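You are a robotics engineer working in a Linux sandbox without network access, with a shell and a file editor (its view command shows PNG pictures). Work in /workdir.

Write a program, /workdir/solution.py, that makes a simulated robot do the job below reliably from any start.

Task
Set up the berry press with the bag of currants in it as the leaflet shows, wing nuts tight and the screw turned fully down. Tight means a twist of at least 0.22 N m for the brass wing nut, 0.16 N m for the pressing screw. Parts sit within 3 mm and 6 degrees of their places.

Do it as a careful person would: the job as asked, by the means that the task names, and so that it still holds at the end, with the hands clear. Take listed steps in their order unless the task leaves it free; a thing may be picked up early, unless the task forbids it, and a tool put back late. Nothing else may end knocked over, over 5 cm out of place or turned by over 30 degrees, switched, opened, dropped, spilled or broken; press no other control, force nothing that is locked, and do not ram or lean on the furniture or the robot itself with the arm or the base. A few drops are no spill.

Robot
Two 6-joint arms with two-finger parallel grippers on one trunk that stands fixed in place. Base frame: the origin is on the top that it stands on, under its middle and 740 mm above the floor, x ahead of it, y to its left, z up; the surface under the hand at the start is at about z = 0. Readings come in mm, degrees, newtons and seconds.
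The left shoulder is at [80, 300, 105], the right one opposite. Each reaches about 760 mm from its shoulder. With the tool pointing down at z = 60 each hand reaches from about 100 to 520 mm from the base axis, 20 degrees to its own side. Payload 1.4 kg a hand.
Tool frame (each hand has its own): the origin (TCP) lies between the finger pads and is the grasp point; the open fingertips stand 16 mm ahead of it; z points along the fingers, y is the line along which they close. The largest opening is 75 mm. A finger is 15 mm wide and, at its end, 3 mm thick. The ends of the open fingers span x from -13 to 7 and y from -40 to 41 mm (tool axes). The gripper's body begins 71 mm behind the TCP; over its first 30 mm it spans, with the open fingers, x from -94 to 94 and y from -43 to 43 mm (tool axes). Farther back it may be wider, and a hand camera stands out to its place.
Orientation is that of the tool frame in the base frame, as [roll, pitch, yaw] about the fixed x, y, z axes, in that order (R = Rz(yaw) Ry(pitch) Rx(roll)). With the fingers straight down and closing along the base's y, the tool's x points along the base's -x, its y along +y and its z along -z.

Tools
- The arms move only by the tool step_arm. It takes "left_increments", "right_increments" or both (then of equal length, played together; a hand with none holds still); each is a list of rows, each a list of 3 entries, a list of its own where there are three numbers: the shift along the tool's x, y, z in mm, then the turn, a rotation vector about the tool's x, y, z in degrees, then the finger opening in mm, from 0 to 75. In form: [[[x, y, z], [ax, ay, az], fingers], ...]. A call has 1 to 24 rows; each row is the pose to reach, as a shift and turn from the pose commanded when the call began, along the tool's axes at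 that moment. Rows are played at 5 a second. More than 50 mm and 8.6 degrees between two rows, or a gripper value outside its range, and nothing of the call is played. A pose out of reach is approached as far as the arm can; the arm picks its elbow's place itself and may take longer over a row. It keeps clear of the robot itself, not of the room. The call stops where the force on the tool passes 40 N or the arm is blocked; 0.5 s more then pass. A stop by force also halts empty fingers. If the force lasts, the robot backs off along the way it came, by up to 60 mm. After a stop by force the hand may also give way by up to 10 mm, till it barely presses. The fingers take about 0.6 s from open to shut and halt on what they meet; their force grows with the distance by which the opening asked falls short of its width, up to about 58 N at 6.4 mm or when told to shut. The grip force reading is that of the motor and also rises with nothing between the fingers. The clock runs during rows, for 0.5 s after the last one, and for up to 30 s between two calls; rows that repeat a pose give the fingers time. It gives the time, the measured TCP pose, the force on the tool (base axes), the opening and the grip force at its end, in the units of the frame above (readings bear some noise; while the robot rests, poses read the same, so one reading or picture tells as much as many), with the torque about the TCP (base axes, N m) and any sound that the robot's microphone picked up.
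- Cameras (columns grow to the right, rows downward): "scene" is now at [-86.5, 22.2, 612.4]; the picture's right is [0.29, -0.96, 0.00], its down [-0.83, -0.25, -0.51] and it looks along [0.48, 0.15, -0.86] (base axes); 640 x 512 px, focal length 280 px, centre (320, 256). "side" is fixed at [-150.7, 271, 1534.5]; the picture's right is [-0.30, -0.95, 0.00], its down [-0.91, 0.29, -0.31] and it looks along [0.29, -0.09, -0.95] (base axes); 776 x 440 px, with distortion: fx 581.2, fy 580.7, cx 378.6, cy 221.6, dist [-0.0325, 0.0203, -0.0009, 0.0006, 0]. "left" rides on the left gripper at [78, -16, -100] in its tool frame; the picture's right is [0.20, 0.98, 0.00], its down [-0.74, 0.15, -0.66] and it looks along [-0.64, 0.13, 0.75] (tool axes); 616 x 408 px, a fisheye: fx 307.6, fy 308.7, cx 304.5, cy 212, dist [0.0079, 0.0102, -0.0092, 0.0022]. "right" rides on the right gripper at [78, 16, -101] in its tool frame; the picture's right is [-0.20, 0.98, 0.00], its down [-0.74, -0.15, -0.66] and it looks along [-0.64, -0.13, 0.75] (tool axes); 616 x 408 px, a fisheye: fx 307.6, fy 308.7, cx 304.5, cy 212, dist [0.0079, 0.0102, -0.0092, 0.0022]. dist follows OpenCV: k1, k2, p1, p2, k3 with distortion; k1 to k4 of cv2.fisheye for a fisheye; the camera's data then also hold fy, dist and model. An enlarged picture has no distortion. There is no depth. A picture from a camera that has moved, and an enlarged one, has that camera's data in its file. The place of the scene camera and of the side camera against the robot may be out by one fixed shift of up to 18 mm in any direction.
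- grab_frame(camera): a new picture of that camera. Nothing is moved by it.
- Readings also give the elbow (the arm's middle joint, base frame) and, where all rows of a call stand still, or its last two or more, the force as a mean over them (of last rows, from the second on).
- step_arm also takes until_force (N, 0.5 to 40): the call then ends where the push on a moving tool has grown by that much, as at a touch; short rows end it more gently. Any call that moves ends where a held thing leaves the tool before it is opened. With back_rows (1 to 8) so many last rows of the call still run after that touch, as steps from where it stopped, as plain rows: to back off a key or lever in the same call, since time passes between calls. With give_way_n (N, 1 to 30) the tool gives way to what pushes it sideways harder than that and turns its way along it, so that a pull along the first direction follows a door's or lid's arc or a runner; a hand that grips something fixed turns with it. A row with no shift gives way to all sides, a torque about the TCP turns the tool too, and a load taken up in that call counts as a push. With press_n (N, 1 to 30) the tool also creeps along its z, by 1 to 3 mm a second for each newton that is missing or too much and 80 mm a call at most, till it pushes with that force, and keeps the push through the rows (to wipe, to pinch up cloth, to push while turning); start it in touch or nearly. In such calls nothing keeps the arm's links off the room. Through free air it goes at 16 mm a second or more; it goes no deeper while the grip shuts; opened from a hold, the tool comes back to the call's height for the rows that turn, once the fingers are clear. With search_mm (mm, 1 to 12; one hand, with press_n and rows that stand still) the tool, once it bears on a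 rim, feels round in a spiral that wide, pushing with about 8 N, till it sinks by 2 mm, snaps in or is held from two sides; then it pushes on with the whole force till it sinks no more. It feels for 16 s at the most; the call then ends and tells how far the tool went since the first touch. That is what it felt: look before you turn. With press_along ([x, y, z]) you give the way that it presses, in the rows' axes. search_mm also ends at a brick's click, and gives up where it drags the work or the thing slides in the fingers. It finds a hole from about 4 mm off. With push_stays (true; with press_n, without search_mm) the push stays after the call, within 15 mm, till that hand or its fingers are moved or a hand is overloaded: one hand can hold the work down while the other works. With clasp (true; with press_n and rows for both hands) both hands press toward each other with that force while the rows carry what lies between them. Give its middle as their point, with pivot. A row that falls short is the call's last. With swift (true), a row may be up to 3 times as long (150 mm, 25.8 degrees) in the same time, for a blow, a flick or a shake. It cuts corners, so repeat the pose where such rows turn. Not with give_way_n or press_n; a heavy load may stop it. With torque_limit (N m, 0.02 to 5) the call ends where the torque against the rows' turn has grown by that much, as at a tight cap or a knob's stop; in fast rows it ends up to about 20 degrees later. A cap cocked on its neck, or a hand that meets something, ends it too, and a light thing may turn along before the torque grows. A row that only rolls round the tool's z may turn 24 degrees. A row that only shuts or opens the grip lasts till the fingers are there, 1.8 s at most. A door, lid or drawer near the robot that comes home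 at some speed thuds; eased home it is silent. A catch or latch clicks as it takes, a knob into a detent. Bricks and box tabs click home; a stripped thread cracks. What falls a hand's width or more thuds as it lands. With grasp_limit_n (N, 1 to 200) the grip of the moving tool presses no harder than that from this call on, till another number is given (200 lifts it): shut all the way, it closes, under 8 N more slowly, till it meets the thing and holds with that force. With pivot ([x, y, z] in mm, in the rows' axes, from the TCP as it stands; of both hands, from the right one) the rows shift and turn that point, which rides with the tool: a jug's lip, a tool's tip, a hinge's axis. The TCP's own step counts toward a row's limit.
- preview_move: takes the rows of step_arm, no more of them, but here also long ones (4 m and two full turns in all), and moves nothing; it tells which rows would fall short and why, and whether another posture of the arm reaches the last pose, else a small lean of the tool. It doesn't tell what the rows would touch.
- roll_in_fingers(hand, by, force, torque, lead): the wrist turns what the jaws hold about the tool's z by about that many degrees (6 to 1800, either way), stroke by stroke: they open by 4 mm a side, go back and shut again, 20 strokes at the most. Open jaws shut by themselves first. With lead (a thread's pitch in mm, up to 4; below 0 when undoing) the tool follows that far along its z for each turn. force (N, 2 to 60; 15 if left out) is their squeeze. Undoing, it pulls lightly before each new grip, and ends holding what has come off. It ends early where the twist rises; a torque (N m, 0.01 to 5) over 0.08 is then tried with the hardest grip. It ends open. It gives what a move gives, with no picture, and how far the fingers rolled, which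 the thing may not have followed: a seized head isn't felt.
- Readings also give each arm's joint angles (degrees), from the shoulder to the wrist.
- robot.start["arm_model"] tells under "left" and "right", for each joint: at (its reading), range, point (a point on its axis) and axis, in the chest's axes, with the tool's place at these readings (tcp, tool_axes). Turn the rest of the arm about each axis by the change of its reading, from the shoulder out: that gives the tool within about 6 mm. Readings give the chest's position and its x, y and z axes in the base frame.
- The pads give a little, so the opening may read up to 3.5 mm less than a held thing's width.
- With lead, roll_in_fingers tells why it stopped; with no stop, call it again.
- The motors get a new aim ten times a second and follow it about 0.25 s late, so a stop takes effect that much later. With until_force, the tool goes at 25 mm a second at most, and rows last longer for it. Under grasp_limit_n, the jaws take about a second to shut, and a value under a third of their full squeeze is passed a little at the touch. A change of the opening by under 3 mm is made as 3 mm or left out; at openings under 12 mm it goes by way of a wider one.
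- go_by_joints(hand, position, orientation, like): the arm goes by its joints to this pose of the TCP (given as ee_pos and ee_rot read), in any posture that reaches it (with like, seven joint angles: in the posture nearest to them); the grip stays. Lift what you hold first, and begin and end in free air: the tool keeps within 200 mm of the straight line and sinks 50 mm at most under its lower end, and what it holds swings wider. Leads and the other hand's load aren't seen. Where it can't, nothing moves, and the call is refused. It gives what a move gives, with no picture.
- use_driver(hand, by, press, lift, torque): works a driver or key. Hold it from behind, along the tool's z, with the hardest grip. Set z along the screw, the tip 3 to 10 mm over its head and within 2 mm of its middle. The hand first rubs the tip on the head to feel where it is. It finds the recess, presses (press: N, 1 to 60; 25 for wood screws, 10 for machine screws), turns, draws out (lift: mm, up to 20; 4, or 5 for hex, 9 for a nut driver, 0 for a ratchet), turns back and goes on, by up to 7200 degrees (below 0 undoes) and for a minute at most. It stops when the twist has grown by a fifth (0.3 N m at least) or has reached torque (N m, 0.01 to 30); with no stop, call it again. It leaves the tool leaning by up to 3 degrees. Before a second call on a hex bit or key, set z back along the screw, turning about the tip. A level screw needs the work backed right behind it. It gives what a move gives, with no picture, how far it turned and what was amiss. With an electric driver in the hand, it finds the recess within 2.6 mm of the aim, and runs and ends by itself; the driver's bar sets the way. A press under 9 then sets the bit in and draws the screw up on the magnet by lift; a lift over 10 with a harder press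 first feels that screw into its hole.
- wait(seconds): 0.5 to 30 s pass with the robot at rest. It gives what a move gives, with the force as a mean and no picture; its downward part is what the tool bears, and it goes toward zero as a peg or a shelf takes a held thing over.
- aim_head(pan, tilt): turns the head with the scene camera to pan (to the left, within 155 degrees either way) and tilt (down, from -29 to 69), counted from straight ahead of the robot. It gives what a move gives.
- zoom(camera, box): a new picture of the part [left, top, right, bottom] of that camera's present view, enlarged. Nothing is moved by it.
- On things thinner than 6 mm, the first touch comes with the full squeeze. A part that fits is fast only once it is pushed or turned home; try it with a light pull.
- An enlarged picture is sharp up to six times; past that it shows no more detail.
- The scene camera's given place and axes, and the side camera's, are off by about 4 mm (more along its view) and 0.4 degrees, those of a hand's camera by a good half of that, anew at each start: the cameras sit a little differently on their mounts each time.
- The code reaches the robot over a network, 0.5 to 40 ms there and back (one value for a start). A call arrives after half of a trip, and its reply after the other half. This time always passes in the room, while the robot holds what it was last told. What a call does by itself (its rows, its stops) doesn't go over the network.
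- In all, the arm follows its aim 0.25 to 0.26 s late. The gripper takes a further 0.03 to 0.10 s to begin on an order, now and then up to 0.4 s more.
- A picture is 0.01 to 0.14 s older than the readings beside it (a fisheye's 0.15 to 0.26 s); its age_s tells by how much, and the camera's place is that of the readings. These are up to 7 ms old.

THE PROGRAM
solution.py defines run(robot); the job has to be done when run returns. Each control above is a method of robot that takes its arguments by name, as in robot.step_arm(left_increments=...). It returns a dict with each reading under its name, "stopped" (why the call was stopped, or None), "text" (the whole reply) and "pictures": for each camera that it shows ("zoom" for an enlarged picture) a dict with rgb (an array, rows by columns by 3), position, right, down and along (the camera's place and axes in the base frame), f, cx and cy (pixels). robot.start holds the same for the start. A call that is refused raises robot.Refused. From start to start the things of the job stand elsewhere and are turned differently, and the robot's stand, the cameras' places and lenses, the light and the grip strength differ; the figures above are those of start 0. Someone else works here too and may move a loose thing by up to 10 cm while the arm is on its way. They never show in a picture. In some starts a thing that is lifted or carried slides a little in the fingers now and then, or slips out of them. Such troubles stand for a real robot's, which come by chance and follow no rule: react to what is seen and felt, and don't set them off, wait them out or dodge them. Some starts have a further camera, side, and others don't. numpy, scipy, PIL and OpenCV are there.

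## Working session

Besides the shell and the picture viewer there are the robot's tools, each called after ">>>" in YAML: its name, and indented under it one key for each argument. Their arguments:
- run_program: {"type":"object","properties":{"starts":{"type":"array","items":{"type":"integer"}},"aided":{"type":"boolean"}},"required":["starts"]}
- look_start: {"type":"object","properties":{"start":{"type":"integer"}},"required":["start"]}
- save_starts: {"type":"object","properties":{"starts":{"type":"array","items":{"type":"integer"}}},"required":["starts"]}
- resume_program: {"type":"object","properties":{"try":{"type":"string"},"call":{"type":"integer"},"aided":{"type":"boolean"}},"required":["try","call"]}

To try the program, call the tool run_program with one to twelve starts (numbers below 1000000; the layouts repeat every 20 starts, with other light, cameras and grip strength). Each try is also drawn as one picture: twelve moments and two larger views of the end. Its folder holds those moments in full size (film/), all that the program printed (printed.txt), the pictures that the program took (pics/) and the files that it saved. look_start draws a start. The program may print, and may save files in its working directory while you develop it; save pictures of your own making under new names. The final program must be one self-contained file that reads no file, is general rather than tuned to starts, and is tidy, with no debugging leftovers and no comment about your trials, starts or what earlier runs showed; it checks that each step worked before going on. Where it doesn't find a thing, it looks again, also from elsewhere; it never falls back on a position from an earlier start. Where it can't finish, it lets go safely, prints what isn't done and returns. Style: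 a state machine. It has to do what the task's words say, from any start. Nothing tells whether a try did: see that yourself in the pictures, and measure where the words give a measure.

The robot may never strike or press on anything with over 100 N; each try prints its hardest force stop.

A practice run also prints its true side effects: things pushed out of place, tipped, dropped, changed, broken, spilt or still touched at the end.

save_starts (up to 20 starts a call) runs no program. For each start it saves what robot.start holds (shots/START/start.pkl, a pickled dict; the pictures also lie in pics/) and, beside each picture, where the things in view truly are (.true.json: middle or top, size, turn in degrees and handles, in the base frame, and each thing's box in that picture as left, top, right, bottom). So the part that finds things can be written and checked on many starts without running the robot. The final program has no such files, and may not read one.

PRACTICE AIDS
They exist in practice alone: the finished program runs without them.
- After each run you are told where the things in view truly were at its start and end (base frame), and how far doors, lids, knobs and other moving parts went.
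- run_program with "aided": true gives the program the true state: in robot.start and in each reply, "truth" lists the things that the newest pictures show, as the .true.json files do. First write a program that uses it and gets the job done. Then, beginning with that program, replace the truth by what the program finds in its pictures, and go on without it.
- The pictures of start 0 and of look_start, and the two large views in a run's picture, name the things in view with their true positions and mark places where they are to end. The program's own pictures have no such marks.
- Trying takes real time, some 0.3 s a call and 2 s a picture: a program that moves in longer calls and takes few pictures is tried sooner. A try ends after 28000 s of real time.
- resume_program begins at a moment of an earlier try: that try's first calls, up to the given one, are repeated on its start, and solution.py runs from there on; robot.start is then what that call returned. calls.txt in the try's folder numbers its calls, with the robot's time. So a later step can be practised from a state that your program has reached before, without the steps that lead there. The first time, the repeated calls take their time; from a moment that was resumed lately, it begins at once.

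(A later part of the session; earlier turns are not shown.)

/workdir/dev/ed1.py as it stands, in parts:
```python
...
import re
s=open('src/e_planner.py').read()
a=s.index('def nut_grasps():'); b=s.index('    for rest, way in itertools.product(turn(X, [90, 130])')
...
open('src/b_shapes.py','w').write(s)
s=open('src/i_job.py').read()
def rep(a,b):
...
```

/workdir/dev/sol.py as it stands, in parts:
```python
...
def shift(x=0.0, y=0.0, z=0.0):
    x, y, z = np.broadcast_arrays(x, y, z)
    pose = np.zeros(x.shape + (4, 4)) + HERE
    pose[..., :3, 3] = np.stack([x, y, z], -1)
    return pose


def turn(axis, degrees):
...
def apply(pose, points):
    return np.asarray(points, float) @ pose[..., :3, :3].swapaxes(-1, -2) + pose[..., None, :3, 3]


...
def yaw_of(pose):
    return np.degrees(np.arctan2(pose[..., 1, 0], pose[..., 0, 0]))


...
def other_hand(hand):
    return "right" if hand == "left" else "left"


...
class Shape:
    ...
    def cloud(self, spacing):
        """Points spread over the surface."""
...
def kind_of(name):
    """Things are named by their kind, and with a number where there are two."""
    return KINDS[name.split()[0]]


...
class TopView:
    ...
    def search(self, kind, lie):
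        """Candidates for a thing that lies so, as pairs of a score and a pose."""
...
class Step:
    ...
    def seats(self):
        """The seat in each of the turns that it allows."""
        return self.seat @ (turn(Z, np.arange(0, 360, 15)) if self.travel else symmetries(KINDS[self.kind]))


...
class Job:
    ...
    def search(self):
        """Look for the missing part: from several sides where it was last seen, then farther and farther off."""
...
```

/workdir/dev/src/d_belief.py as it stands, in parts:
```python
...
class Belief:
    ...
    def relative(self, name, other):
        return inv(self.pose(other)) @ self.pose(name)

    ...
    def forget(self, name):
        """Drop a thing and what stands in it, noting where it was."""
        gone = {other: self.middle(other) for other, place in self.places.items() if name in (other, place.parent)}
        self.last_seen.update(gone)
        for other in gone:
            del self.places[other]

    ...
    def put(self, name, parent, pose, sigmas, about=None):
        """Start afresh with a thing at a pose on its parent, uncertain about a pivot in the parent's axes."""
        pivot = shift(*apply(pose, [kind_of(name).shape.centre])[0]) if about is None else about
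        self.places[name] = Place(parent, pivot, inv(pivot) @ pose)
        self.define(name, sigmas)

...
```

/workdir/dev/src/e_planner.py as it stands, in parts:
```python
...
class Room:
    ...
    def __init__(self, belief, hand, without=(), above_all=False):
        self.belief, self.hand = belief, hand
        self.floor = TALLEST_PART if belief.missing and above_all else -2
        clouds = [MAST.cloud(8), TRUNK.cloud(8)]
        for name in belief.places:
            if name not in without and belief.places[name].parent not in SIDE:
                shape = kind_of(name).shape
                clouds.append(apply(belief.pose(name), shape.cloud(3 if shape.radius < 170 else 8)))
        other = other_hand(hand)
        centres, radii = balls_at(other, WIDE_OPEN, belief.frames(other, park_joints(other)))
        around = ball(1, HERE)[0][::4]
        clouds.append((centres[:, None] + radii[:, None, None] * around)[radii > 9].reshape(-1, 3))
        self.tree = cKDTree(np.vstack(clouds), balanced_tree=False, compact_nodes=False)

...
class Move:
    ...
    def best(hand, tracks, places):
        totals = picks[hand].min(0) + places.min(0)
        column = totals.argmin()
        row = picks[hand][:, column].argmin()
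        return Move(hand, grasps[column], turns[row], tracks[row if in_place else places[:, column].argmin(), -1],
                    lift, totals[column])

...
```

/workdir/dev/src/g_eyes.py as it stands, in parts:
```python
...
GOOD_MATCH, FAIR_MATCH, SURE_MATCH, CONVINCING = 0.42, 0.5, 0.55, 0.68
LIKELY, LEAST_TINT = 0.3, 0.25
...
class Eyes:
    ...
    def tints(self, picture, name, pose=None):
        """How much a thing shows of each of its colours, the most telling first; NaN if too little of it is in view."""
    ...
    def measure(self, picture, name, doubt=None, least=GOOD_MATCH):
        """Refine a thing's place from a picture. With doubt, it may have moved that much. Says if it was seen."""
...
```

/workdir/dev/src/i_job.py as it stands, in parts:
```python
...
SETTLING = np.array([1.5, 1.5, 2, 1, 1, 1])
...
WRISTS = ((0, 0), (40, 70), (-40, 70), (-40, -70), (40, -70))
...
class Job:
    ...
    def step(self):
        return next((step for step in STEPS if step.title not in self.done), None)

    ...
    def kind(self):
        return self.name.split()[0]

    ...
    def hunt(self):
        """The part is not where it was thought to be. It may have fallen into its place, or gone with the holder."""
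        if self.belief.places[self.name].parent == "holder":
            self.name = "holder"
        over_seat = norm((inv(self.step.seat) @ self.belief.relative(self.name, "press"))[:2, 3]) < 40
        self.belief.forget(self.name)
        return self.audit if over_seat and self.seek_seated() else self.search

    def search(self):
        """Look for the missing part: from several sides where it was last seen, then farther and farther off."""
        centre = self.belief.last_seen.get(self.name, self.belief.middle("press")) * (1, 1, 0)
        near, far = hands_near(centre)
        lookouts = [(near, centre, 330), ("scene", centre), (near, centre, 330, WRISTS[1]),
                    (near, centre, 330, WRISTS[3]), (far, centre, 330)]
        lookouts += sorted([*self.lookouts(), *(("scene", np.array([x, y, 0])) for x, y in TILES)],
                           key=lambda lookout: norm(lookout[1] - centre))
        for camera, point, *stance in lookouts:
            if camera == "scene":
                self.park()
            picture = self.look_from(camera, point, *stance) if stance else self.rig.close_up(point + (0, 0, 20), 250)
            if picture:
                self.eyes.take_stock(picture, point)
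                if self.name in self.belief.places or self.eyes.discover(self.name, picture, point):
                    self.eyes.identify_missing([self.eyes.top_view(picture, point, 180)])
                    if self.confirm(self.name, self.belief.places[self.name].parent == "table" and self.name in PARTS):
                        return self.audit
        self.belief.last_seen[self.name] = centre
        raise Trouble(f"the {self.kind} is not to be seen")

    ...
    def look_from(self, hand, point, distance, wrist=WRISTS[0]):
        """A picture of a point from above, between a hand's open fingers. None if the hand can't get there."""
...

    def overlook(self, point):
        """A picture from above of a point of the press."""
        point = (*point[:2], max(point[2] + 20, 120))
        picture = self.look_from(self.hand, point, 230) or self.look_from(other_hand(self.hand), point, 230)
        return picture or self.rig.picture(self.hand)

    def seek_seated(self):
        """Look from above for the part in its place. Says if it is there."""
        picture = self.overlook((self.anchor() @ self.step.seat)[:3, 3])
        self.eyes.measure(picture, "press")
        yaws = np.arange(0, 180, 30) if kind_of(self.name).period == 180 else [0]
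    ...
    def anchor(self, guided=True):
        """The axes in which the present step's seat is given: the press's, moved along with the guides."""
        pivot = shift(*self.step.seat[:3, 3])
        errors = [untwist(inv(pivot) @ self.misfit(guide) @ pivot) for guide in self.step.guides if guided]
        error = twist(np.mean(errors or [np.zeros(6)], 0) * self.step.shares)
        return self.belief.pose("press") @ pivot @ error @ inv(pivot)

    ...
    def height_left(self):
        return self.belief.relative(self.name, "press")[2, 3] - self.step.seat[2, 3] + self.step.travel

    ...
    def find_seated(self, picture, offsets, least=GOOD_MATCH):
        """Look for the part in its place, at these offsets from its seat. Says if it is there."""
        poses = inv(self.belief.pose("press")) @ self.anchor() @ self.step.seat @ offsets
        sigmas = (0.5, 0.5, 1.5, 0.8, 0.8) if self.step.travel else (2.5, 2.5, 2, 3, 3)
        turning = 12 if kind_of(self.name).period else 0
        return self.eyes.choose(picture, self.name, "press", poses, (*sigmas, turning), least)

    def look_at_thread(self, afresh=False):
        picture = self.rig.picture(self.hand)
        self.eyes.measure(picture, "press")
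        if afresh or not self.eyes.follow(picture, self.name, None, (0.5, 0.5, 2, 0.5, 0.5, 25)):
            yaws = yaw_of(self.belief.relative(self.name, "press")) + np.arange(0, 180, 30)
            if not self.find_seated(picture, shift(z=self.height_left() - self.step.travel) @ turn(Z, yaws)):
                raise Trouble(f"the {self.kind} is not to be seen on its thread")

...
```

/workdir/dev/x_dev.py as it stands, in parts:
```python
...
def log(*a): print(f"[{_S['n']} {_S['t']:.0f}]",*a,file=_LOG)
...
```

```bash
cd /workdir/dev && sed -n '/def glance/,$p' src/g_eyes.py; grep -n "def colours" -A26 src/c_vision.py; grep -n "def forget" -B2 -A10 src/d_belief.py; cp ../runs/069_start163/pics/$(ls ../runs/069_start163/pics | grep -E "^84[01]_left.png" | tail -1) /workdir/m.png; grep -h "tint screw" ../runs/069_start163/log.txt | awk '{printf "%s ",$5}' | cut -c1-300
```

```text
    def glance(self, name, doubt=None):
        """Measure a thing in a close-up of the scene camera."""
        picture = self.rig.close_up(self.belief.middle(name), kind_of(name).shape.radius + 25)
        return self.measure(picture, name, doubt)

    def top_view(self, picture, centre, reach, margin=180, but=()):
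        return TopView(picture, self.belief.eye(picture), self.cover(picture, but), centre, reach, margin)

    def suppose(self, name, guess):
        """Put a thing where it is guessed to be, and fit it to the picture."""
        self.belief.put(name, "table", guess.pose, LEANING if guess.leaning else on_top(5, 5))
        sight = self.belief.middle(name) - self.belief.eye(guess.picture)[:3, 3]
        self.belief.loosen_along(name, 12 * guess.leaning * sight / norm(sight))
        return self.match(guess.picture, name)

    def sift(self, name, guesses):
        """Those guesses that their pictures bear out."""
        for guess in guesses:
            guess.quality = self.credit(guess.picture, name, self.suppose(name, guess)[0]) - 0.04 * guess.leaning
            del self.belief.places[name]
        return [guess for guess in guesses if guess.quality >= SURE_MATCH]

    def adopt(self, name, guesses):
        """Place a thing by the best of the guesses. Says if there is any."""
        if not guesses:
            return False
        guess = max(guesses, key=lambda guess: guess.score + guess.quality)
        match, picture = self.suppose(name, guess), guess.picture
        self.belief.loosen(name, on_top(40, 20))
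        self.absorb(*match)
        self.mistaken(picture, name)
        self.belief.loosen(name, on_top(HEAD_PLAY, 1) * (picture.camera == "scene"))
        if guess.quality < CONVINCING and name in PARTS:
            self.doubtful.add(name)
        if name == "holder":
            self.look_into_holder(picture if picture.camera != "scene" else
                                  self.rig.close_up(self.belief.middle(name) + (0, 0, 20), 100))
        return True

    def identify(self, name, views):
        """Find a missing thing that lies in its usual way on the table."""
        kind, others = kind_of(name), Surroundings(self.belief, name)
        guesses = [Guess(score, pose, view.picture) for view in views
                   for score, pose in view.search(kind, kind.lying(kind.rests[0]))]
        if self.adopt(name, self.sift(name, best_of(guesses, 5, others.admit))):
            for view in views:
                body = (kind.shape, inv(self.belief.eye(view.picture)) @ self.belief.pose(name))
                view.hide(lambda points: hidden(points, [body]))

    def discover(self, name, picture, point):
        """Look round a point for a missing thing, however it lies and whatever it lies on. Says if it was found."""
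        kind, others = kind_of(name), Surroundings(self.belief, name)
        unlike = [other for other in self.belief.places if other == "press" or not kind.looks_like(kind_of(other))]
        view = self.top_view(picture, point, 180, but=unlike if kind.colour else ())

        def stable(pose):
            return others.support(pose, 14)

        guesses = [Guess(score, pose, picture, level > 0) for rest, level in itertools.product(kind.rests, LEDGES)
                   for score, pose in view.search(kind, kind.lying(rest, level))]
        guesses = best_of(guesses, 20, stable, 0.6 * LIKELY)
        likely = best_of(guesses, 6, stable)
        good = self.sift(name, likely + [replace(guess, leaning=True) for guess in likely if not guess.leaning])
        if name != "holder" and all(guess.quality < CONVINCING for guess in good):
            spots = []
            for guess in guesses:
                spot = apply(guess.pose, [kind.shape.centre])[0]
                apart = all(norm(view.seen_at(spot, 0) - view.seen_at(other, 0)) > 40 for other, _ in spots)
                if apart and len(spots) < 2:
                    spots.append((spot, kind.bottom(guess.pose)))
            leaning = [Guess(*view.search_cell(kind, kind.lying(attitude, level), spot, 24)[0], picture, True)
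                       for spot, level in spots for attitude in kind.attitudes]
            good += self.sift(name, best_of(leaning, 8, stable))
        return self.adopt(name, good)

    def identify_missing(self, views):
        for name in THINGS:
            if name in self.belief.missing and ("holder" in self.belief.places or not name.startswith("pin")):
                self.identify(name, views)

    def take_stock(self, picture, point):
        """Measure the loose things round a point, forget those that have plainly gone, and look into the holder."""
        for name in THINGS[1:]:
            place = self.belief.places.get(name)
            if place and place.parent == "table" and norm(self.belief.middle(name) - point) < 250:
                seen = self.measure(picture, name, on_top(2, 2), SURE_MATCH)
                if not seen and self.tints(picture, name)[0] < LEAST_TINT / 2:
                    self.belief.forget(name)
                elif name == "holder":
                    self.look_into_holder(picture)

    def choose(self, picture, name, parent, poses, sigmas, least=SURE_MATCH):
        """Place a thing at that one of the poses on its parent which the picture bears out best. Says if any is."""
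        def quality(pose):
            self.belief.put(name, parent, pose, sigmas)
            found = self.match(picture, name)[0]
            return found.quality if found else 0

        self.belief.put(name, parent, max(poses, key=quality) if len(poses) > 1 else poses[0], sigmas)
        if not self.measure(picture, name, least=least) or self.tints(picture, name)[0] < LEAST_TINT:
            del self.belief.places[name]
        return name in self.belief.places

    def look_into_holder(self, picture):
        """Find the pins in their holes, all the way down or not, and the screw if it stands in its own."""
        if not self.measure(picture, "holder", on_top(1, 1)):
            return
        pins = [name for name in self.belief.missing if name.startswith("pin")]
        taken = [self.belief.relative(name, "holder") for name in self.belief.places if name.startswith("pin")]
        for hole in PIN_HOLES:
            if pins and all(norm(pose[:2, 3] - hole[:2, 3]) > 10 for pose in taken):
                jammed = hole @ shift(z=np.arange(0, 36, 7))
                if (self.choose(picture, pins[0], "holder", [hole], (0.6, 0.6, 0.3, 1.5, 1.5, 0))
                        or self.choose(picture, pins[0], "holder", jammed, (1.2, 1.2, 2.5, 3, 3, 0), GOOD_MATCH)):
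                    pins.pop(0)
        if "screw" in self.belief.missing:
            poses = SCREW_HOLE @ turn(Z, np.arange(0, 180, 30))
            self.choose(picture, "screw", "holder", poses, (0.7, 0.7, 0.3, 1.5, 1.5, 12), 0.65)

    def survey(self):
        """Set the scene camera right by the arms' feet, then find the things on the table."""
        for hand in SIDE:
            self.belief.put("foot " + hand, "table", shift(*shoulder(hand)[:2, 3]), np.zeros(6))
            self.glance("foot " + hand)
        views = [self.top_view(self.rig.close_up((700, y, 60), 420), (800, y), 300, 500) for y in (-300, 300)]
        for name in ("leaflet", "basin"):
            if name not in self.belief.places:
                self.identify(name, views)
        self.identify_missing([self.top_view(self.rig.close_up((*tile, 20), 230), tile, 150) for tile in TILES])
53:    def colours(self):
54-        return colour_maps(self.rgb)
55-
56-    def project(self, points):
57-        if self.fisheye is None:
58-            return points[..., :2] / np.maximum(points[..., 2:], 1e-3) * self.focal + self.centre
59-        off_axis = norm(points[..., :2]) + 1e-9
60-        angle = np.arctan2(off_axis, points[..., 2])
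61-        bent = angle * np.polyval([*self.fisheye[::-1], 1], np.minimum(angle ** 2, 2.5))
62-        return points[..., :2] * (bent / off_axis)[..., None] * self.focal + self.centre
63-
64-    def shows(self, pixels, border=5):
65-        return ((pixels > border) & (pixels < self.size - 1 - border)).all(-1)
66-
67-    def motion(self, pose, points):
68-        """How far each point of a body moves in the picture with each number of the body's twist."""
69-        steps = apply(pose @ twist(np.eye(6) * 0.01), points)
70-        return np.moveaxis(self.project(steps) - self.project(apply(pose, points)), 0, -1) / 0.01
71-
72-    def crossings(self, pixels, normals, reach):
73-        """Along each normal, the offsets of the edges that cross it and how clear they are."""
74-        offsets = np.arange(-reach - 2, reach + 3.0)
75-        profile = 0
76-        for aside in (-1.5, 0, 1.5):
77-            line = (pixels + aside * normals[:, ::-1] * (1, -1))[:, None] + normals[:, None] * offsets[:, None]
78-            profile = profile + cv2.remap(self.light, line.astype(np.float32), None, cv2.INTER_LINEAR,
79-                                          borderMode=cv2.BORDER_REPLICATE) / 3
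99-        return [name for name in THINGS if name not in self.places]
100-
101:    def forget(self, name):
102-        """Drop a thing and what stands in it, noting where it was."""
103-        gone = {other: self.middle(other) for other, place in self.places.items() if name in (other, place.parent)}
104-        self.last_seen.update(gone)
105-        for other in gone:
106-            del self.places[other]
107-
108-    def held_by(self, hand):
109-        return next((name for name, place in self.places.items() if place.parent == hand), None)
110-
111-    def eye(self, picture, state=None):
0.10 0.26 0.95 0.64 0.11 0.19 0.16 0.03 0.00 0.04 0.49 0.66 0.13 0.68 0.45 0.67 0.40 0.39 0.50 0.24 0.36 0.19 0.23 0.19 0.24 0.17 0.07 0.04 0.09 0.00 0.00 0.15 0.14 0.14 0.19 0.20 0.24 0.45 0.16 0.61 0.50 0.57 0.06 0.43 0.43 0.45 0.43 0.53 0.13 0.09 0.29 0.14 0.48 0.45 0.52 0.57 0.57 0.00 0.00 0.00 cp: -r not specified; omitting directory '../runs/069_start163/pics/'
```

View /workdir/m.png

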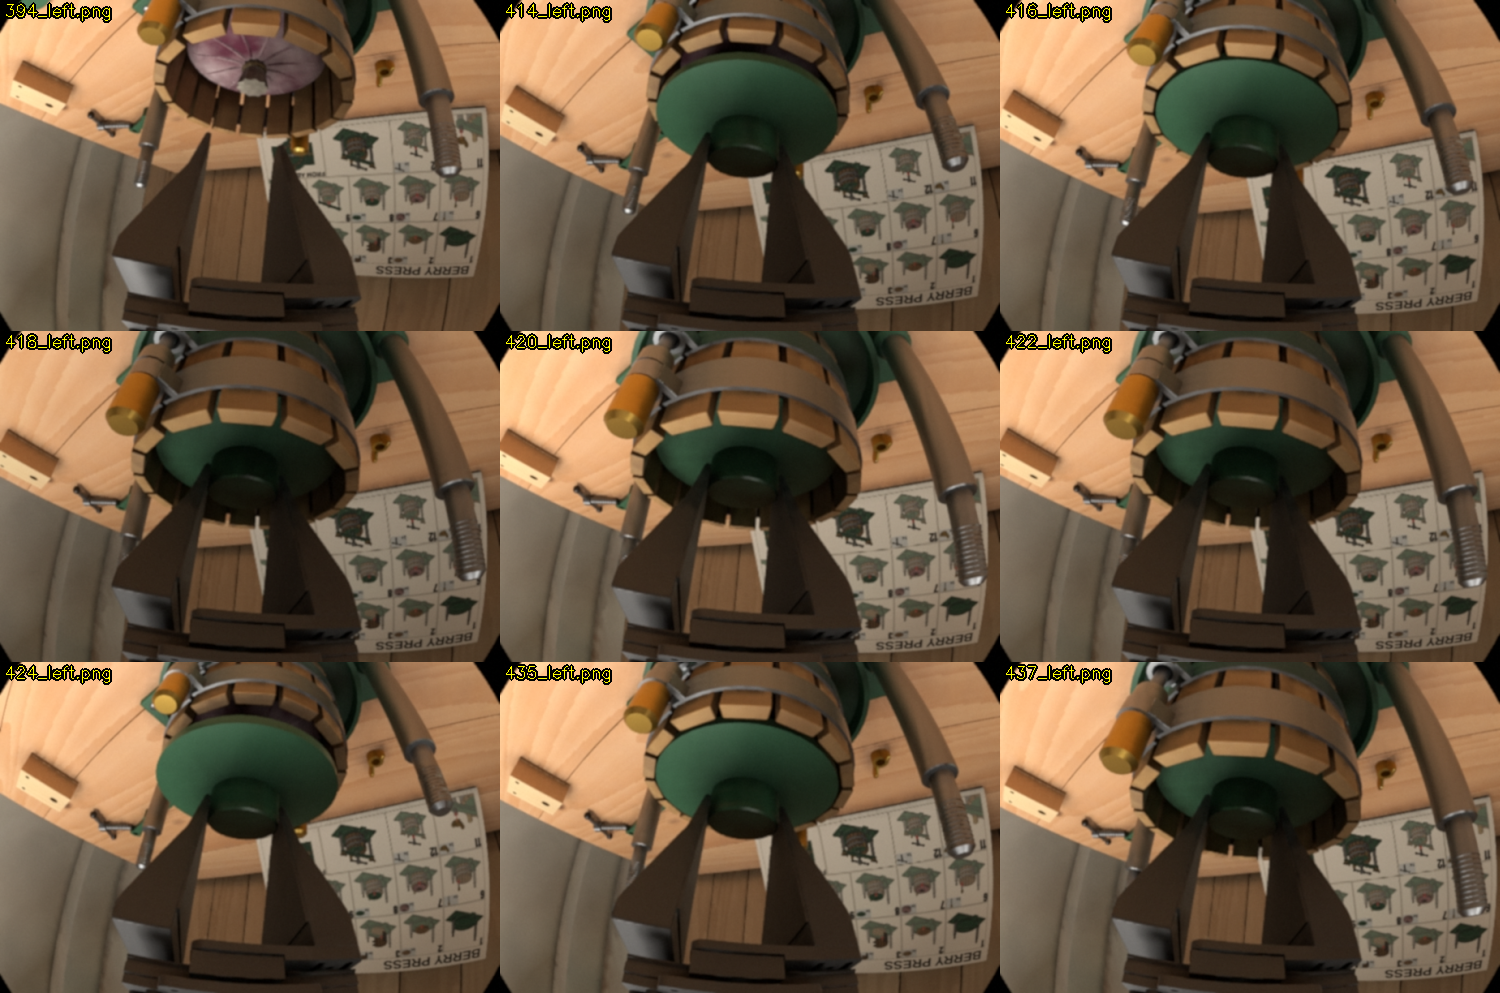

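```bash
cd /workdir/dev && rm -f /workdir/m.png /workdir/m.jpg; cp ../runs/069_start163/ov/0841_screw_ok.jpg /workdir/m.jpg && echo copied; grep -n "def colour_maps" -A22 src/*.py | cut -d- -f3-; python3 - <<'E'
import glob,re,numpy as np,collections
T=collections.defaultdict(list)
for f in sorted(glob.glob('/workdir/runs/0[456]*/log.txt')):
    L=open(f).read().split('\n'); st=''
    for a,b in zip(L,L[1:]):
        m=re.search(r'== (\w+)',a)
        if m: st=m.group(1)
        m=re.search(r'see \w (\w+).* OK q(\S+)',a); t=re.search(r'tint \w+(?: \d)? (\S+)',b)
        if m and t and st.startswith('prepare'): T[m.group(1)].append((float(t.group(1)),float(m.group(2))))
for k,v in T.items():
    v=np.array(v); print(k,len(v),'tint',np.sort(v[:,0])[:8],np.nanmedian(v[:,0]),'q',np.sort(v[:,1])[:6])
E
```

```text
copied
src/c_vision.py:231:def colour_maps(rgb):
    """How much each pixel has of each colour, judged against the wood of the table."""
    red, green, blue = np.moveaxis(np.log(cv2.blur(rgb, (3, 3)) + np.float32(8)), -1, 0)
    tints = np.stack([green - red, blue - green, (red + green + blue) / 3])
    wood = (abs(tints[:2] + 0.3) < 0.2).all(0)
    if wood.any():
        wood &= tints[2] >= np.percentile(tints[2][wood], 40)
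        tints -= np.median(tints[:, wood], 1)[:, None, None]
    greener, bluer, lighter = tints
    excess = (greener - 0.35, np.minimum(bluer - greener, bluer) - 0.14, -bluer - 0.33,
              np.minimum(-lighter - 0.3, 0.22 - greener),
              np.minimum.reduce([-lighter - 0.1, greener + bluer - 0.08, 0.4 - greener]),
              np.minimum.reduce([greener - 0.12, bluer - 0.1, lighter + 0.4]))
    return np.clip(0.5 + 6 * np.stack(excess), 0, 1)


@cache
def template(shape, bearing, height):
    """Edge points, points along their tangents and surface points of a body, seen from a direction in its own axes."""
    pose = inv(shift(*shape.centre) @ turn(Z, bearing) @ turn(Y, -height) @ shift(600))
    points, tangents, _ = outline(shape, pose, shape.radius / 15)
    surface = shape.cloud(shape.radius / 6)
    surface = surface[~hidden(apply(pose, surface), [(shape, pose)])]
nut 128 tint [0.56 0.61 0.61 0.62 0.62 0.63 0.63 0.64] 0.76 q [0.65 0.65 0.66 0.67 0.67 0.67]
screw 64 tint [0.1  0.26 0.47 0.49 0.55 0.56 0.56 0.57] 0.715 q [0.59 0.61 0.62 0.63 0.63 0.63]
```

View /workdir/m.jpg

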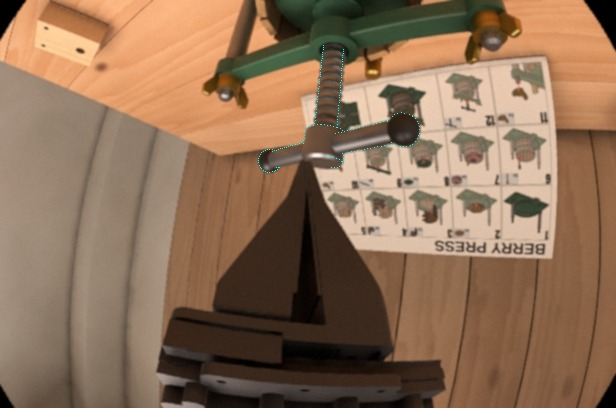

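```bash
cd /workdir/dev && export OMP_NUM_THREADS=1 && grep -n "last_seen" src/d_belief.py && python3 - <<'E'
def sub(p,old,new):
    t=open(p).read(); assert t.count(old)==1,(p,old,t.count(old)); open(p,'w').write(t.replace(old,new))
p='src/g_eyes.py'
sub(p,'''        """Place a thing at that one of the poses on its parent which the picture bears out best. Says if any is."""
''','''        """Place a thing at that one of the poses on its parent which the picture bears out best. Says if any is.

        Steel mirrors the colours round it, so its edges alone will do where they are convincing.
        """
''')
sub(p,'''        self.belief.put(name, parent, max(poses, key=quality) if len(poses) > 1 else poses[0], sigmas)
        if not self.measure(picture, name, least=least) or self.tints(picture, name)[0] < LEAST_TINT:
            del self.belief.places[name]
''','''        kind, (best, pose) = kind_of(name), max(zip(map(quality, poses), poses), key=lambda pair: pair[0])
        self.belief.put(name, parent, pose, sigmas)
        plain = kind.colour == "steel" and best > CONVINCING * kind.clarity
        if not self.measure(picture, name, least=least) or not plain and self.tints(picture, name)[0] < LEAST_TINT:
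            del self.belief.places[name]
''')
p='src/e_planner.py'
sub(p,'''        other = other_hand(hand)
        centres''','''        for name, points in belief.may_stand.items():
            if name not in without and (name in belief.missing or belief.places[name].parent == "table"):
                clouds.append(points)
        other = other_hand(hand)
        centres''')
p='src/i_job.py'
sub(p,'''        self.belief.forget(self.name)
        return self.audit if over_seat and self.seek_seated() else self.search
''','''        self.belief.forget(self.name)
        if over_seat and self.name == "screw":
            points = apply(self.anchor() @ self.step.seats[:12:2], kind_of(self.name).shape.cloud(3))
            self.belief.may_stand[self.name] = points.reshape(-1, 3)
        return self.audit if over_seat and self.seek_seated() else self.search
''')
sub(p,'''        """Look for the missing part: from several sides where it was last seen, then farther and farther off."""
''','''        """Look for the missing part: on its thread, round where it was last seen, then farther and farther off."""
        wrist = WRISTS[1 + self.attempts[self.title] % 4]
        if self.step.travel and self.name != "holder" and self.troubles[self.title] and self.seek_seated(wrist):
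            return self.audit
''')
sub(p,'''    def overlook(self, point):
        """A picture from above of a point of the press."""
        point = (*point[:2], max(point[2] + 20, 120))
        picture = self.look_from(self.hand, point, 230) or self.look_from(other_hand(self.hand), point, 230)
        return picture or self.rig.picture(self.hand)

    def seek_seated(self):
        """Look from above for the part in its place. Says if it is there."""
        picture = self.overlook((self.anchor() @ self.step.seat)[:3, 3])
''','''    def overlook(self, point, wrist=WRISTS[0]):
        """A picture from above of a point of the press."""
        point = (*point[:2], max(point[2] + 20, 120))
        pictures = (self.look_from(hand, point, 230, wrist) for hand in (self.hand, other_hand(self.hand)))
        return next(filter(None, pictures), None) or self.rig.picture(self.hand)

    def seek_seated(self, wrist=WRISTS[0]):
        """Look from above for the part in its place. Says if it is there."""
        picture = self.overlook((self.anchor() @ self.step.seat @ shift(*kind_of(self.name).shape.centre))[:3, 3]
                                if self.step.travel else (self.anchor() @ self.step.seat)[:3, 3], wrist)
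''')
sub(p,'''            yaws = yaw_of(self.belief.relative(self.name, "press")) + np.arange(0, 180, 30)
            if not self.find_seated(picture, shift(z=self.height_left() - self.step.travel) @ turn(Z, yaws)):
''','''            pose = self.belief.relative(self.name, "press")
            yaws = yaw_of(pose) + np.arange(0, 180, 30)
            if not self.find_seated(picture, shift(z=self.height_left() - self.step.travel) @ turn(Z, yaws)):
                self.belief.put(self.name, "press", pose, SETTLING)
''')
sub(p,'''        picture = self.overlook((self.anchor() @ self.step.seat @ shift(*kind_of(self.name).shape.centre))[:3, 3]
                                if self.step.travel else (self.anchor() @ self.step.seat)[:3, 3], wrist)
''','''        picture = self.overlook((self.anchor() @ self.step.seat)[:3, 3], wrist)
''')
E
sed -n '/^class Belief/,/def moved/p' src/d_belief.py | head -40
```

```text
24:        self.slots, self.places, self.joints, self.last_seen = {}, {}, {}, {}
104:        self.last_seen.update(gone)
class Belief:
    """A Kalman filter over the errors of the arms and cameras and the places of the things.

    Methods that take a state also take a stack of states, which gives their derivatives.
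    """

    def __init__(self):
        self.state, self.covariance = np.zeros(0), np.zeros((0, 0))
        self.slots, self.places, self.joints, self.last_seen = {}, {}, {}, {}
        self.define("head shift", [11, 11, 11])
        self.define("head mount", [3, 3, 5, 0.4, 0.4, 0.4])
        for hand in SIDE:
            self.define(hand + " base", [4, 4, 4, 0.8, 0.8, 0.8], [0, 0, -3, 0, -0.8, 0])
            self.define(hand + " zeros", [1.5, 1.5, 1.5, 2.2, 2.2, 2.2])
            self.define(hand + " sag", [0, 0.06, 0.06, 0.3, 0.5, 0], [0, 0.1, 0.07, 0.4, 0.7, 0])
            self.define(hand + " wander", ARM_WANDER)
            self.define(hand + " mount", [1.8, 1.8, 3.5, 0.25, 0.25, 0.25])

    def define(self, key, sigmas, mean=0):
        if key not in self.slots:
            self.slots[key] = slice(len(self.state), len(self.state) + len(sigmas))
            self.state = np.pad(self.state, (0, len(sigmas)))
            self.covariance = np.pad(self.covariance, (0, len(sigmas)))
        slot = self.slots[key]
        self.state[slot] = mean
        self.covariance[slot] = self.covariance[:, slot] = 0
        self.loosen(key, sigmas)

    def loosen(self, key, sigmas):
        self.covariance[self.slots[key], self.slots[key]] += np.diag(np.square(sigmas))

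    def loosen_along(self, name, way):
        step = np.r_[way, 0, 0, 0]
        self.covariance[self.slots[name], self.slots[name]] += np.outer(step, step)

    def value(self, key, state=None):
        return (self.state if state is None else state)[..., self.slots[key]]

    def moved(self, hand, joints):
```

```bash
cd /workdir/dev; ls; ls src; wc -l src/*; sed -n 1,80p src/d_belief.py; grep -n "may_stand" -r src x_dev.py
```

```text
a0.txt
a1.txt
after.txt
before.txt
build.py
c1.py
c10.py
c11.py
c2.py
c3.py
c4.py
c5.py
c6.py
c7.py
c8.py
c9.py
calcore.py
calposes.pkl
calshapes.py
cf
cfg.json
ck.py
col.pkl
cr.py
crop.py
e1.py
e70.py
e71.py
e72.py
e73.py
e74.py
ed.py
ed1.py
ed2.py
ed3.py
ed4.py
ed5.py
ed6.py
ed7.py
f1.py
f2.py
f3.py
fin.py
final_v16.py
fstat.py
hc.py
k0.py
k1.py
kin.py
lg
ng.py
nr.py
o1.txt
o2.txt
offl.py
offl2.py
old_helpers.py
ov.py
p_bag.json
p_base.json
p_disc.json
p_grid.json
p_half.json
p_holder.json
p_nut.json
p_pin.json
p_screw.json
p_yoke.json
qstat.py
sc.py
sheet.py
sol.py
sol_old.py
sol_prev.py
sp.py
src
src_bak1
src_bak10
src_bak11
src_bak12
src_bak13
src_bak14
src_bak15
src_bak16
src_bak17
src_bak2
src_bak3
src_bak4
src_bak5
src_bak6
src_bak7
src_bak8
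src_bak9
sstat.py
sub.py
sw.py
t1.py
t10.py
t11.py
t12.py
t13.py
t14.py
t15.py
t16.py
t17.py
t18.py
t2.py
t20.py
t21.py
t22.py
t3.py
t30.py
t31.py
t32.py
t33.py
t34.py
t35.py
t4.py
t40.py
t41.py
t42.py
t43.py
t44.py
t45.py
t46.py
t47.py
t48.py
t49.py
t5.py
t50.py
t51.py
t52.py
t53.py
t54.py
t5a.txt
t5a0.txt
t5b.txt
t5b0.txt
t6.py
t60.py
t61.py
t62.py
t63.py
t64.py
t65.py
t66.py
t67.py
t68.py
t69.py
t7.py
t70.py
t8.py
t80.py
t81.py
t82.py
t9.py
tn.py
tn2.py
topv.py
tr
unused.py
x_body.py
x_collect.py
x_dev.py
x_exp.py
x_fric.py
a_geometry.py
b_shapes.py
c_vision.py
d_belief.py
e_planner.py
f_rig.py
g_eyes.py
h_places.py
i_job.py
   185 src/a_geometry.py
   247 src/b_shapes.py
   331 src/c_vision.py
   179 src/d_belief.py
   534 src/e_planner.py
   160 src/f_rig.py
   325 src/g_eyes.py
    79 src/h_places.py
   756 src/i_job.py
  2796 total

# ---------------------------------------------------------------------------------- the belief

ON_TOP = np.array([1, 1, 0, 0, 0, 1])
ARM_WANDER = np.array([0.9, 0.9, 0.9, 0.25, 0.25, 0.25])


@dataclass
class Place:
    """A thing's pose is its parent's, then the pivot, an uncertain twist about it, and the remainder."""
    parent: str
    pivot: np.ndarray
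    remainder: np.ndarray


class Belief:
    """A Kalman filter over the errors of the arms and cameras and the places of the things.

    Methods that take a state also take a stack of states, which gives their derivatives.
    """

    def __init__(self):
        self.state, self.covariance = np.zeros(0), np.zeros((0, 0))
        self.slots, self.places, self.joints, self.last_seen = {}, {}, {}, {}
        self.define("head shift", [11, 11, 11])
        self.define("head mount", [3, 3, 5, 0.4, 0.4, 0.4])
        for hand in SIDE:
            self.define(hand + " base", [4, 4, 4, 0.8, 0.8, 0.8], [0, 0, -3, 0, -0.8, 0])
            self.define(hand + " zeros", [1.5, 1.5, 1.5, 2.2, 2.2, 2.2])
            self.define(hand + " sag", [0, 0.06, 0.06, 0.3, 0.5, 0], [0, 0.1, 0.07, 0.4, 0.7, 0])
            self.define(hand + " wander", ARM_WANDER)
            self.define(hand + " mount", [1.8, 1.8, 3.5, 0.25, 0.25, 0.25])

    def define(self, key, sigmas, mean=0):
        if key not in self.slots:
            self.slots[key] = slice(len(self.state), len(self.state) + len(sigmas))
            self.state = np.pad(self.state, (0, len(sigmas)))
            self.covariance = np.pad(self.covariance, (0, len(sigmas)))
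        slot = self.slots[key]
        self.state[slot] = mean
        self.covariance[slot] = self.covariance[:, slot] = 0
        self.loosen(key, sigmas)

    def loosen(self, key, sigmas):
        self.covariance[self.slots[key], self.slots[key]] += np.diag(np.square(sigmas))

    def loosen_along(self, name, way):
        step = np.r_[way, 0, 0, 0]
        self.covariance[self.slots[name], self.slots[name]] += np.outer(step, step)

    def value(self, key, state=None):
        return (self.state if state is None else state)[..., self.slots[key]]

    def moved(self, hand, joints):
        """Take an arm's new joint readings. What was known of its small errors fades as it moves."""
        travel = norm(joints - self.joints.get(hand, joints))
        self.joints[hand] = joints
        if travel > 0.02:
            kept, slot = np.exp(-(travel + 1.5) / 30), self.slots[hand + " wander"]
            self.state[slot] *= kept
            self.covariance[slot] *= kept
            self.covariance[:, slot] *= kept
            self.loosen(hand + " wander", ARM_WANDER * np.sqrt(1 - kept ** 2))

    def base(self, hand, state=None):
        return shoulder(hand) @ shift(z=-105) @ twist(self.value(hand + " base", state)) @ shift(z=105)

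    def joint_errors(self, hand, joints, state=None):
        return self.value(hand + " zeros", state) + self.value(hand + " sag", state) * gravity_torques(joints)

    def frames(self, hand, joints=None, state=None):
        """Where an arm's links and tool truly are at these joint readings."""
        joints = self.joints[hand] if joints is None else joints
        frames = links(self.base(hand, state), joints + self.joint_errors(hand, joints, state))
        return frames[:-1] + [frames[-1] @ twist(self.value(hand + " wander", state))]

    def joints_for(self, hand, tool):
        """The joint readings at which the tool truly is at a pose."""
        true = solve(self.base(hand), tool @ inv(twist(self.value(hand + " wander"))))
        return true - self.joint_errors(hand, true - self.joint_errors(hand, true))
src/i_job.py:109:            self.belief.may_stand[self.name] = points.reshape(-1, 3)
src/e_planner.py:154:        for name, points in belief.may_stand.items():
```

```bash
cd /workdir/dev; cat x_dev.py 2>/dev/null || cat src/x_dev.py; cat cf; cat build.py
```

```text
# ======================= development hooks
import pickle as _pk, time as _tm, glob as _gl, os as _os, sys as _sys, types as _ty, traceback as _tb, json as _js
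np.set_printoptions(precision=1,suppress=True,linewidth=200)
_CFG=_js.load(open('/workdir/dev/cfg.json'))
_LOG=open('log.txt','w',buffering=1); _S={'n':0,'t':0.,'pic':0}
def log(*a): print(f"[{_S['n']} {_S['t']:.0f}]",*a,file=_LOG)
def _f(v): return ' '.join(f'{x:.1f}' for x in v)
class _Proxy:
    def __init__(s,r): s._r=r; s.start=r.start; s.Refused=r.Refused
    def __getattr__(s,k):
        def call(**a):
            if k=='step_arm' and _S.get('drop') is not None:
                key=[x for x in a if x.endswith('increments')][0]; rows=a[key]
                if _S['drop']>=len(rows): _S['drop']-=len(rows)
                else:
                    n=_S.pop('drop'); rows=(rows+[rows[-1]]*3)[:n+3]; rows=[[r[0],r[1],(_S['open'] if i>=n else 0.)] for i,r in enumerate(rows)][:24]
                    s._r.step_arm(**{key:rows}); r=s._r.step_arm(**{key:[[[0,0,0],[0,0,0],_S['open']]]*2+[[[0,0,0],[0,0,0],0.]]*4}); _S['n']+=2; _S['t']=r['time']
                    r['stopped']='forced: held thing left'; log('  > FORCED DROP @',_f(r[key.split('_')[0]+'_ee_pos']),'gap',r[key.split('_')[0]+'_finger_gap']); return r
            r=getattr(s._r,k)(**a); _S['n']+=1
            _S['t']=r.get('time',_S['t'])
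            if r.get('truth'): _S['truth']=r['truth']
            if k not in('grab_frame','zoom','aim_head'):
                h=a.get('hand') or ('left' if 'left_increments' in a else 'right'); rows=a.get(h+'_increments')
                opt=' '.join(f'{x}={np.round(y,2) if not isinstance(y,str) else y}' for x,y in a.items() if not x.endswith('increments'))
                extra=[l for l in r['text'].split('\n') if l and not l.startswith(('left_','right_','time','chest','head','left joints allow','right joints allow'))]
                log('  >',k,h[0],(f'{len(rows)}r {_f(rows[-1][0])} | {_f(rows[-1][1])} g{rows[-1][2]:.0f}' if rows else ''),opt or '','@',_f(r[h+'_ee_pos']),'F',_f(r[h+'_ft_force']),'M',' '.join(f'{x:.2f}' for x in r[h+'_moment']),'gap',r[h+'_finger_gap'],r[h+'_grasp_force'],(r['stopped'] or '')[:130],' / '.join(l for l in extra if not l.startswith(('stopped in','stops so far')))[:300])
            return r
        return call
def _draw(eyes,pic,name,tag):
    b=eyes.belief; im=pic.rgb.copy()
    if name in b.places:
        T=inv(b.eye(pic))@b.pose(name); f=Fit(pic,kind_of(name).shape,T,np.zeros((6,6)),eyes.cover(pic,[name]))
        for u,v in f.trace(T)[1].round().astype(int): im[v,u]=(0,255,255)
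    _os.makedirs('ov',exist_ok=True); cv2.imwrite(f"ov/{_S['n']:04d}_{name.replace(' ','')}_{tag}.jpg",im[:,:,::-1],[1,92])
_m0,_ab0,_id0=Eyes.match,Eyes.absorb,Eyes.identify
def _match(s,p,n):
    r=_m0(s,p,n); _S['m']=r; return r
def _absorb(s,*m): _S['m']=m; return _ab0(s,*m)
def _seer(f0):
    def _measure(s,p,n,*a,**k):
        ok=f0(s,p,n,*a,**k); f,pose=_S['m'][:2]; b=s.belief; par=b.places[n].parent
        c=shift(*kind_of(n).shape.centre)
        log('    see',p.camera[0],n,'OK' if ok else 'NO',f'q{f.quality:.2f} v{f.in_view:.2f} inn {_f(untwist(inv(pose@c)@f.pose@c))}' if f else '',f'| on {par} {_f(b.value(n))}',f"| press {_f(untwist(b.relative(n,'press')))}" if 'press' in b.places and n!='press' and norm(b.relative(n,'press')[:2,3])<125 else f'| at {_f(b.pose(n)[:3,3])}')
        if _CFG.get('draw') and (n not in('press',) or not ok or _CFG['draw']>1): _draw(s,p,n,'ok' if ok else 'no')
        return ok
    return _measure
def _identify(s,n,v):
    _id0(s,n,v); log('    identify',n,(f"q{_S['m'][0].quality:.2f} " if _S['m'][0] else '')+_f(s.belief.middle(n)) if n in s.belief.places else 'NO')
_sift0,_disc0,_tint0=Eyes.sift,Eyes.discover,Eyes.tints
def _sift(s,n,g):
    r=_sift0(s,n,g)
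    if _S.get('disc') and g: log('      sift',' | '.join(f"{x.score:.2f}{'L' if x.leaning else ''} q{x.quality:.2f} t{tilt_of(x.pose):.0f} {' '.join(f'{v:.0f}' for v in apply(x.pose,[kind_of(n).shape.centre])[0])}" for x in sorted(g,key=lambda x:-x.score-x.quality)[:4]))
    return r
def _discover(s,n,p,pt):
    _S['disc']=1; t=_tm.time()
    if _CFG.get('keepd',1):
        _os.makedirs('kp',exist_ok=True)
        q=Picture.__new__(Picture); q.__dict__.update({k:x for k,x in p.__dict__.items() if k not in('image','edges','light','colours')})
        with open(f"kp/d{_S['n']:04d}.pkl",'wb') as f: _P(f).dump((s.belief,dict(s.rig.gap),q,n,pt))
    ok=_disc0(s,n,p,pt); _S['disc']=0; log('    discover',p.camera[0],n,_f(pt),f"FOUND {_f(s.belief.middle(n))} tilt {tilt_of(s.belief.pose(n)):.0f}" if ok else 'NO',f'{_tm.time()-t:.0f}s'); _draw(s,p,n,'disc'); return ok
def _tint(s,p,n,pose=None):
    t=_tint0(s,p,n,pose)
    if pose is None or not _sys._getframe(2).f_code.co_name=='sift': log("      tint",n,*(f"{x:.2f}" for x in t))
    return t
Eyes.sift,Eyes.discover,Eyes.tints=_sift,_discover,_tint
_ho0=Belief.hand_on
def _hand_on(s,name,parent,*a):
    _ho0(s,name,parent,*a); _S.pop('drop',None); j=_S['job']; dropped=j.__dict__.setdefault('dropped',set())
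    k=sum((j.title,i) in dropped for i in range(20))
    if parent in SIDE and j.way is not CORRECTION and k<_CFG.get('redrop',1) and j.move.final and _CFG.get('drops'):
        rg=np.random.default_rng([_S['start'],len(j.done),_CFG.get('seed',0),k]); dropped.add((j.title,k))
        if rg.random()<_CFG['drops'].get(j.kind,0): _S['drop']=int(rg.integers(*_CFG.get('droprows',(3,30)))); _S['open']=float(min(j.move.grasp.width+22,75))
Belief.hand_on=_hand_on
MOST_TROUBLES=_CFG.get('maxtr',MOST_TROUBLES)
if _CFG.get('noturn'):
    def _skip(s): s.done[s.title]=s.name; return s.plan
    Job.prepare_nut=Job.prepare_screw=_skip
Eyes.match,Eyes.absorb,Eyes.identify,Eyes.measure,Eyes.follow=_match,_absorb,_identify,_seer(Eyes.measure),_seer(Eyes.follow)
class _P(_pk.Pickler):
    def persistent_id(s,o):
        if isinstance(o,_Proxy): return 'robot'
        if isinstance(o,type) and globals().get(o.__name__) is o and o.__module__==__name__: return 'c:'+o.__name__
class _U(_pk.Unpickler):
    def persistent_load(s,i): return s.robot if i=='robot' else globals()[i[2:]]
def _save(job,state):
    _os.makedirs('st',exist_ok=True); rig=job.rig; reply=rig.reply; rig.reply={k:v for k,v in reply.items() if k!='pictures'}
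    view=rig.view; v=Picture.__new__(Picture); v.__dict__.update({k:x for k,x in view.__dict__.items() if k not in('image','edges','light','colours')}); v.rgb=None; rig.view=v
    with open(f"st/{_S['n']:04d}_{_S['t']:.2f}_{state}.pkl",'wb') as f: _P(f).dump(job)
    rig.reply,rig.view=reply,view
def _wrap_state(name):
    f0=getattr(Job,name)
    def f(s,*a):
        if not a:
            _S['job']=s
            if name=='release': _S.pop('drop',None)
            if _S.get('saved')!=_S['n'] and _sys._getframe(1).f_code.co_name=='run': _save(s,name); _S['saved']=_S['n']
            m=s.move
            log('==',name,'|',s.step.title if s.step else 'END',s.name,(f'{m.hand} lean {m.grasp.lean} w{m.grasp.width} cost {m.cost:.1f} final {m.final}' if m and name=='approach' else ''),f'wall {_tm.time()-_S["w"]:.0f}')
            if name=='plan' and len(s.done)>=_CFG.get('stop',99): return None
        try: return f0(s,*a)
        except Trouble as e: log('!! Trouble',e); raise
    f.__name__=name; setattr(Job,name,f)
for _n in _CFG['states']:
    if hasattr(Job,_n): _wrap_state(_n)
_p0=Rig.picture
def _picture(s,c):
    p=_p0(s,c)
    if _CFG.get('keep') and c!='scene':
        _os.makedirs('kp',exist_ok=True)
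        with open(f"kp/{_S['n']:04d}.pkl",'wb') as f: _P(f).dump((s.belief,dict(s.gap),p))
    return p
Rig.picture=_picture
def run(robot):
    _S['start']=int(_os.getcwd().split('_start')[-1].split('_')[0]); _S['w']=_tm.time(); r=_Proxy(robot); t=robot.start['time']; _S['t']=t
    try:
        if t<0.5: job=Job(r); job.run()
        else:
            start=_os.getcwd().split('_start')[-1].split('_')[0]; best=None
            for f in sorted(_gl.glob(f'/workdir/runs/*_start{start}/st/*.pkl')+_gl.glob(f'/workdir/runs/*_start{start}_*/st/*.pkl')):
                n,tt,state=_os.path.basename(f)[:-4].split('_',2)
                if abs(float(tt)-t)<0.9 and int(n)==_CFG.get('call',int(n)):
                    u=_U(open(f,'rb')); u.robot=r; j=u.load()
                    d=sum(norm(j.rig.read[h][:3,3]-robot.start[h+'_ee_pos']) for h in SIDE if h+'_ee_pos' in robot.start)+abs(float(tt)-t)
                    if best is None or d<=best[0]: best=(d,f,j,int(n),state)
            d,f,job,_S['n'],state=best; log('resumed',f,d); state=_CFG.get('state') or state
            job.__dict__.setdefault('attempts',Counter()); job.__dict__.setdefault('held_pose',None); job.rig.__dict__.setdefault('strain',np.zeros(6)); job.belief.__dict__.setdefault('last_seen',{}); job.eyes.__dict__.setdefault('doubtful',set())
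            for k,v in _CFG.get('set',{}).items(): job.__dict__.setdefault(k,eval(v))
            job.begin=getattr(job,state) if hasattr(job,state) else _ty.MethodType(globals()[state],job); b=job.begin; del job.begin
            Job.begin=lambda s:b(); job.run()
    except Exception as e: log(_tb.format_exc()); print(repr(e)[:200])
    log('FINAL',{k:_f(untwist(job.belief.relative(v,'press'))) for k,v in job.done.items()})
    print('done',len(job.done),dict(job.troubles),dict(job.corrections),f"sim {_S['t']:.0f} wall {_tm.time()-_S['w']:.0f} calls {_S['n']} rss {__import__('resource').getrusage(0).ru_maxrss>>10}")
#!/usr/bin/env python3
import json,sys
c=json.load(open('/workdir/dev/cfg.json'))
for k in ('call','state','set','drops','noturn','seed','droprows','redrop','maxtr'): c.pop(k,None)
c['stop']=99
for a in sys.argv[1:]:
    k,v=a.split('=',1)
    try: c[k]=json.loads(v)
    except ValueError: c[k]=v
json.dump(c,open('/workdir/dev/cfg.json','w'))
import glob,sys
src=''.join(open(f).read() for f in sorted(glob.glob('/workdir/dev/src/*.py')))
open('/workdir/dev/sol.py','w').write(src)
if len(sys.argv)>1:
    extra=''.join('\n'+open('/workdir/dev/'+f).read() for f in sys.argv[1:] if f!='final')
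    open('/workdir/solution.py','w').write(src+extra)
```

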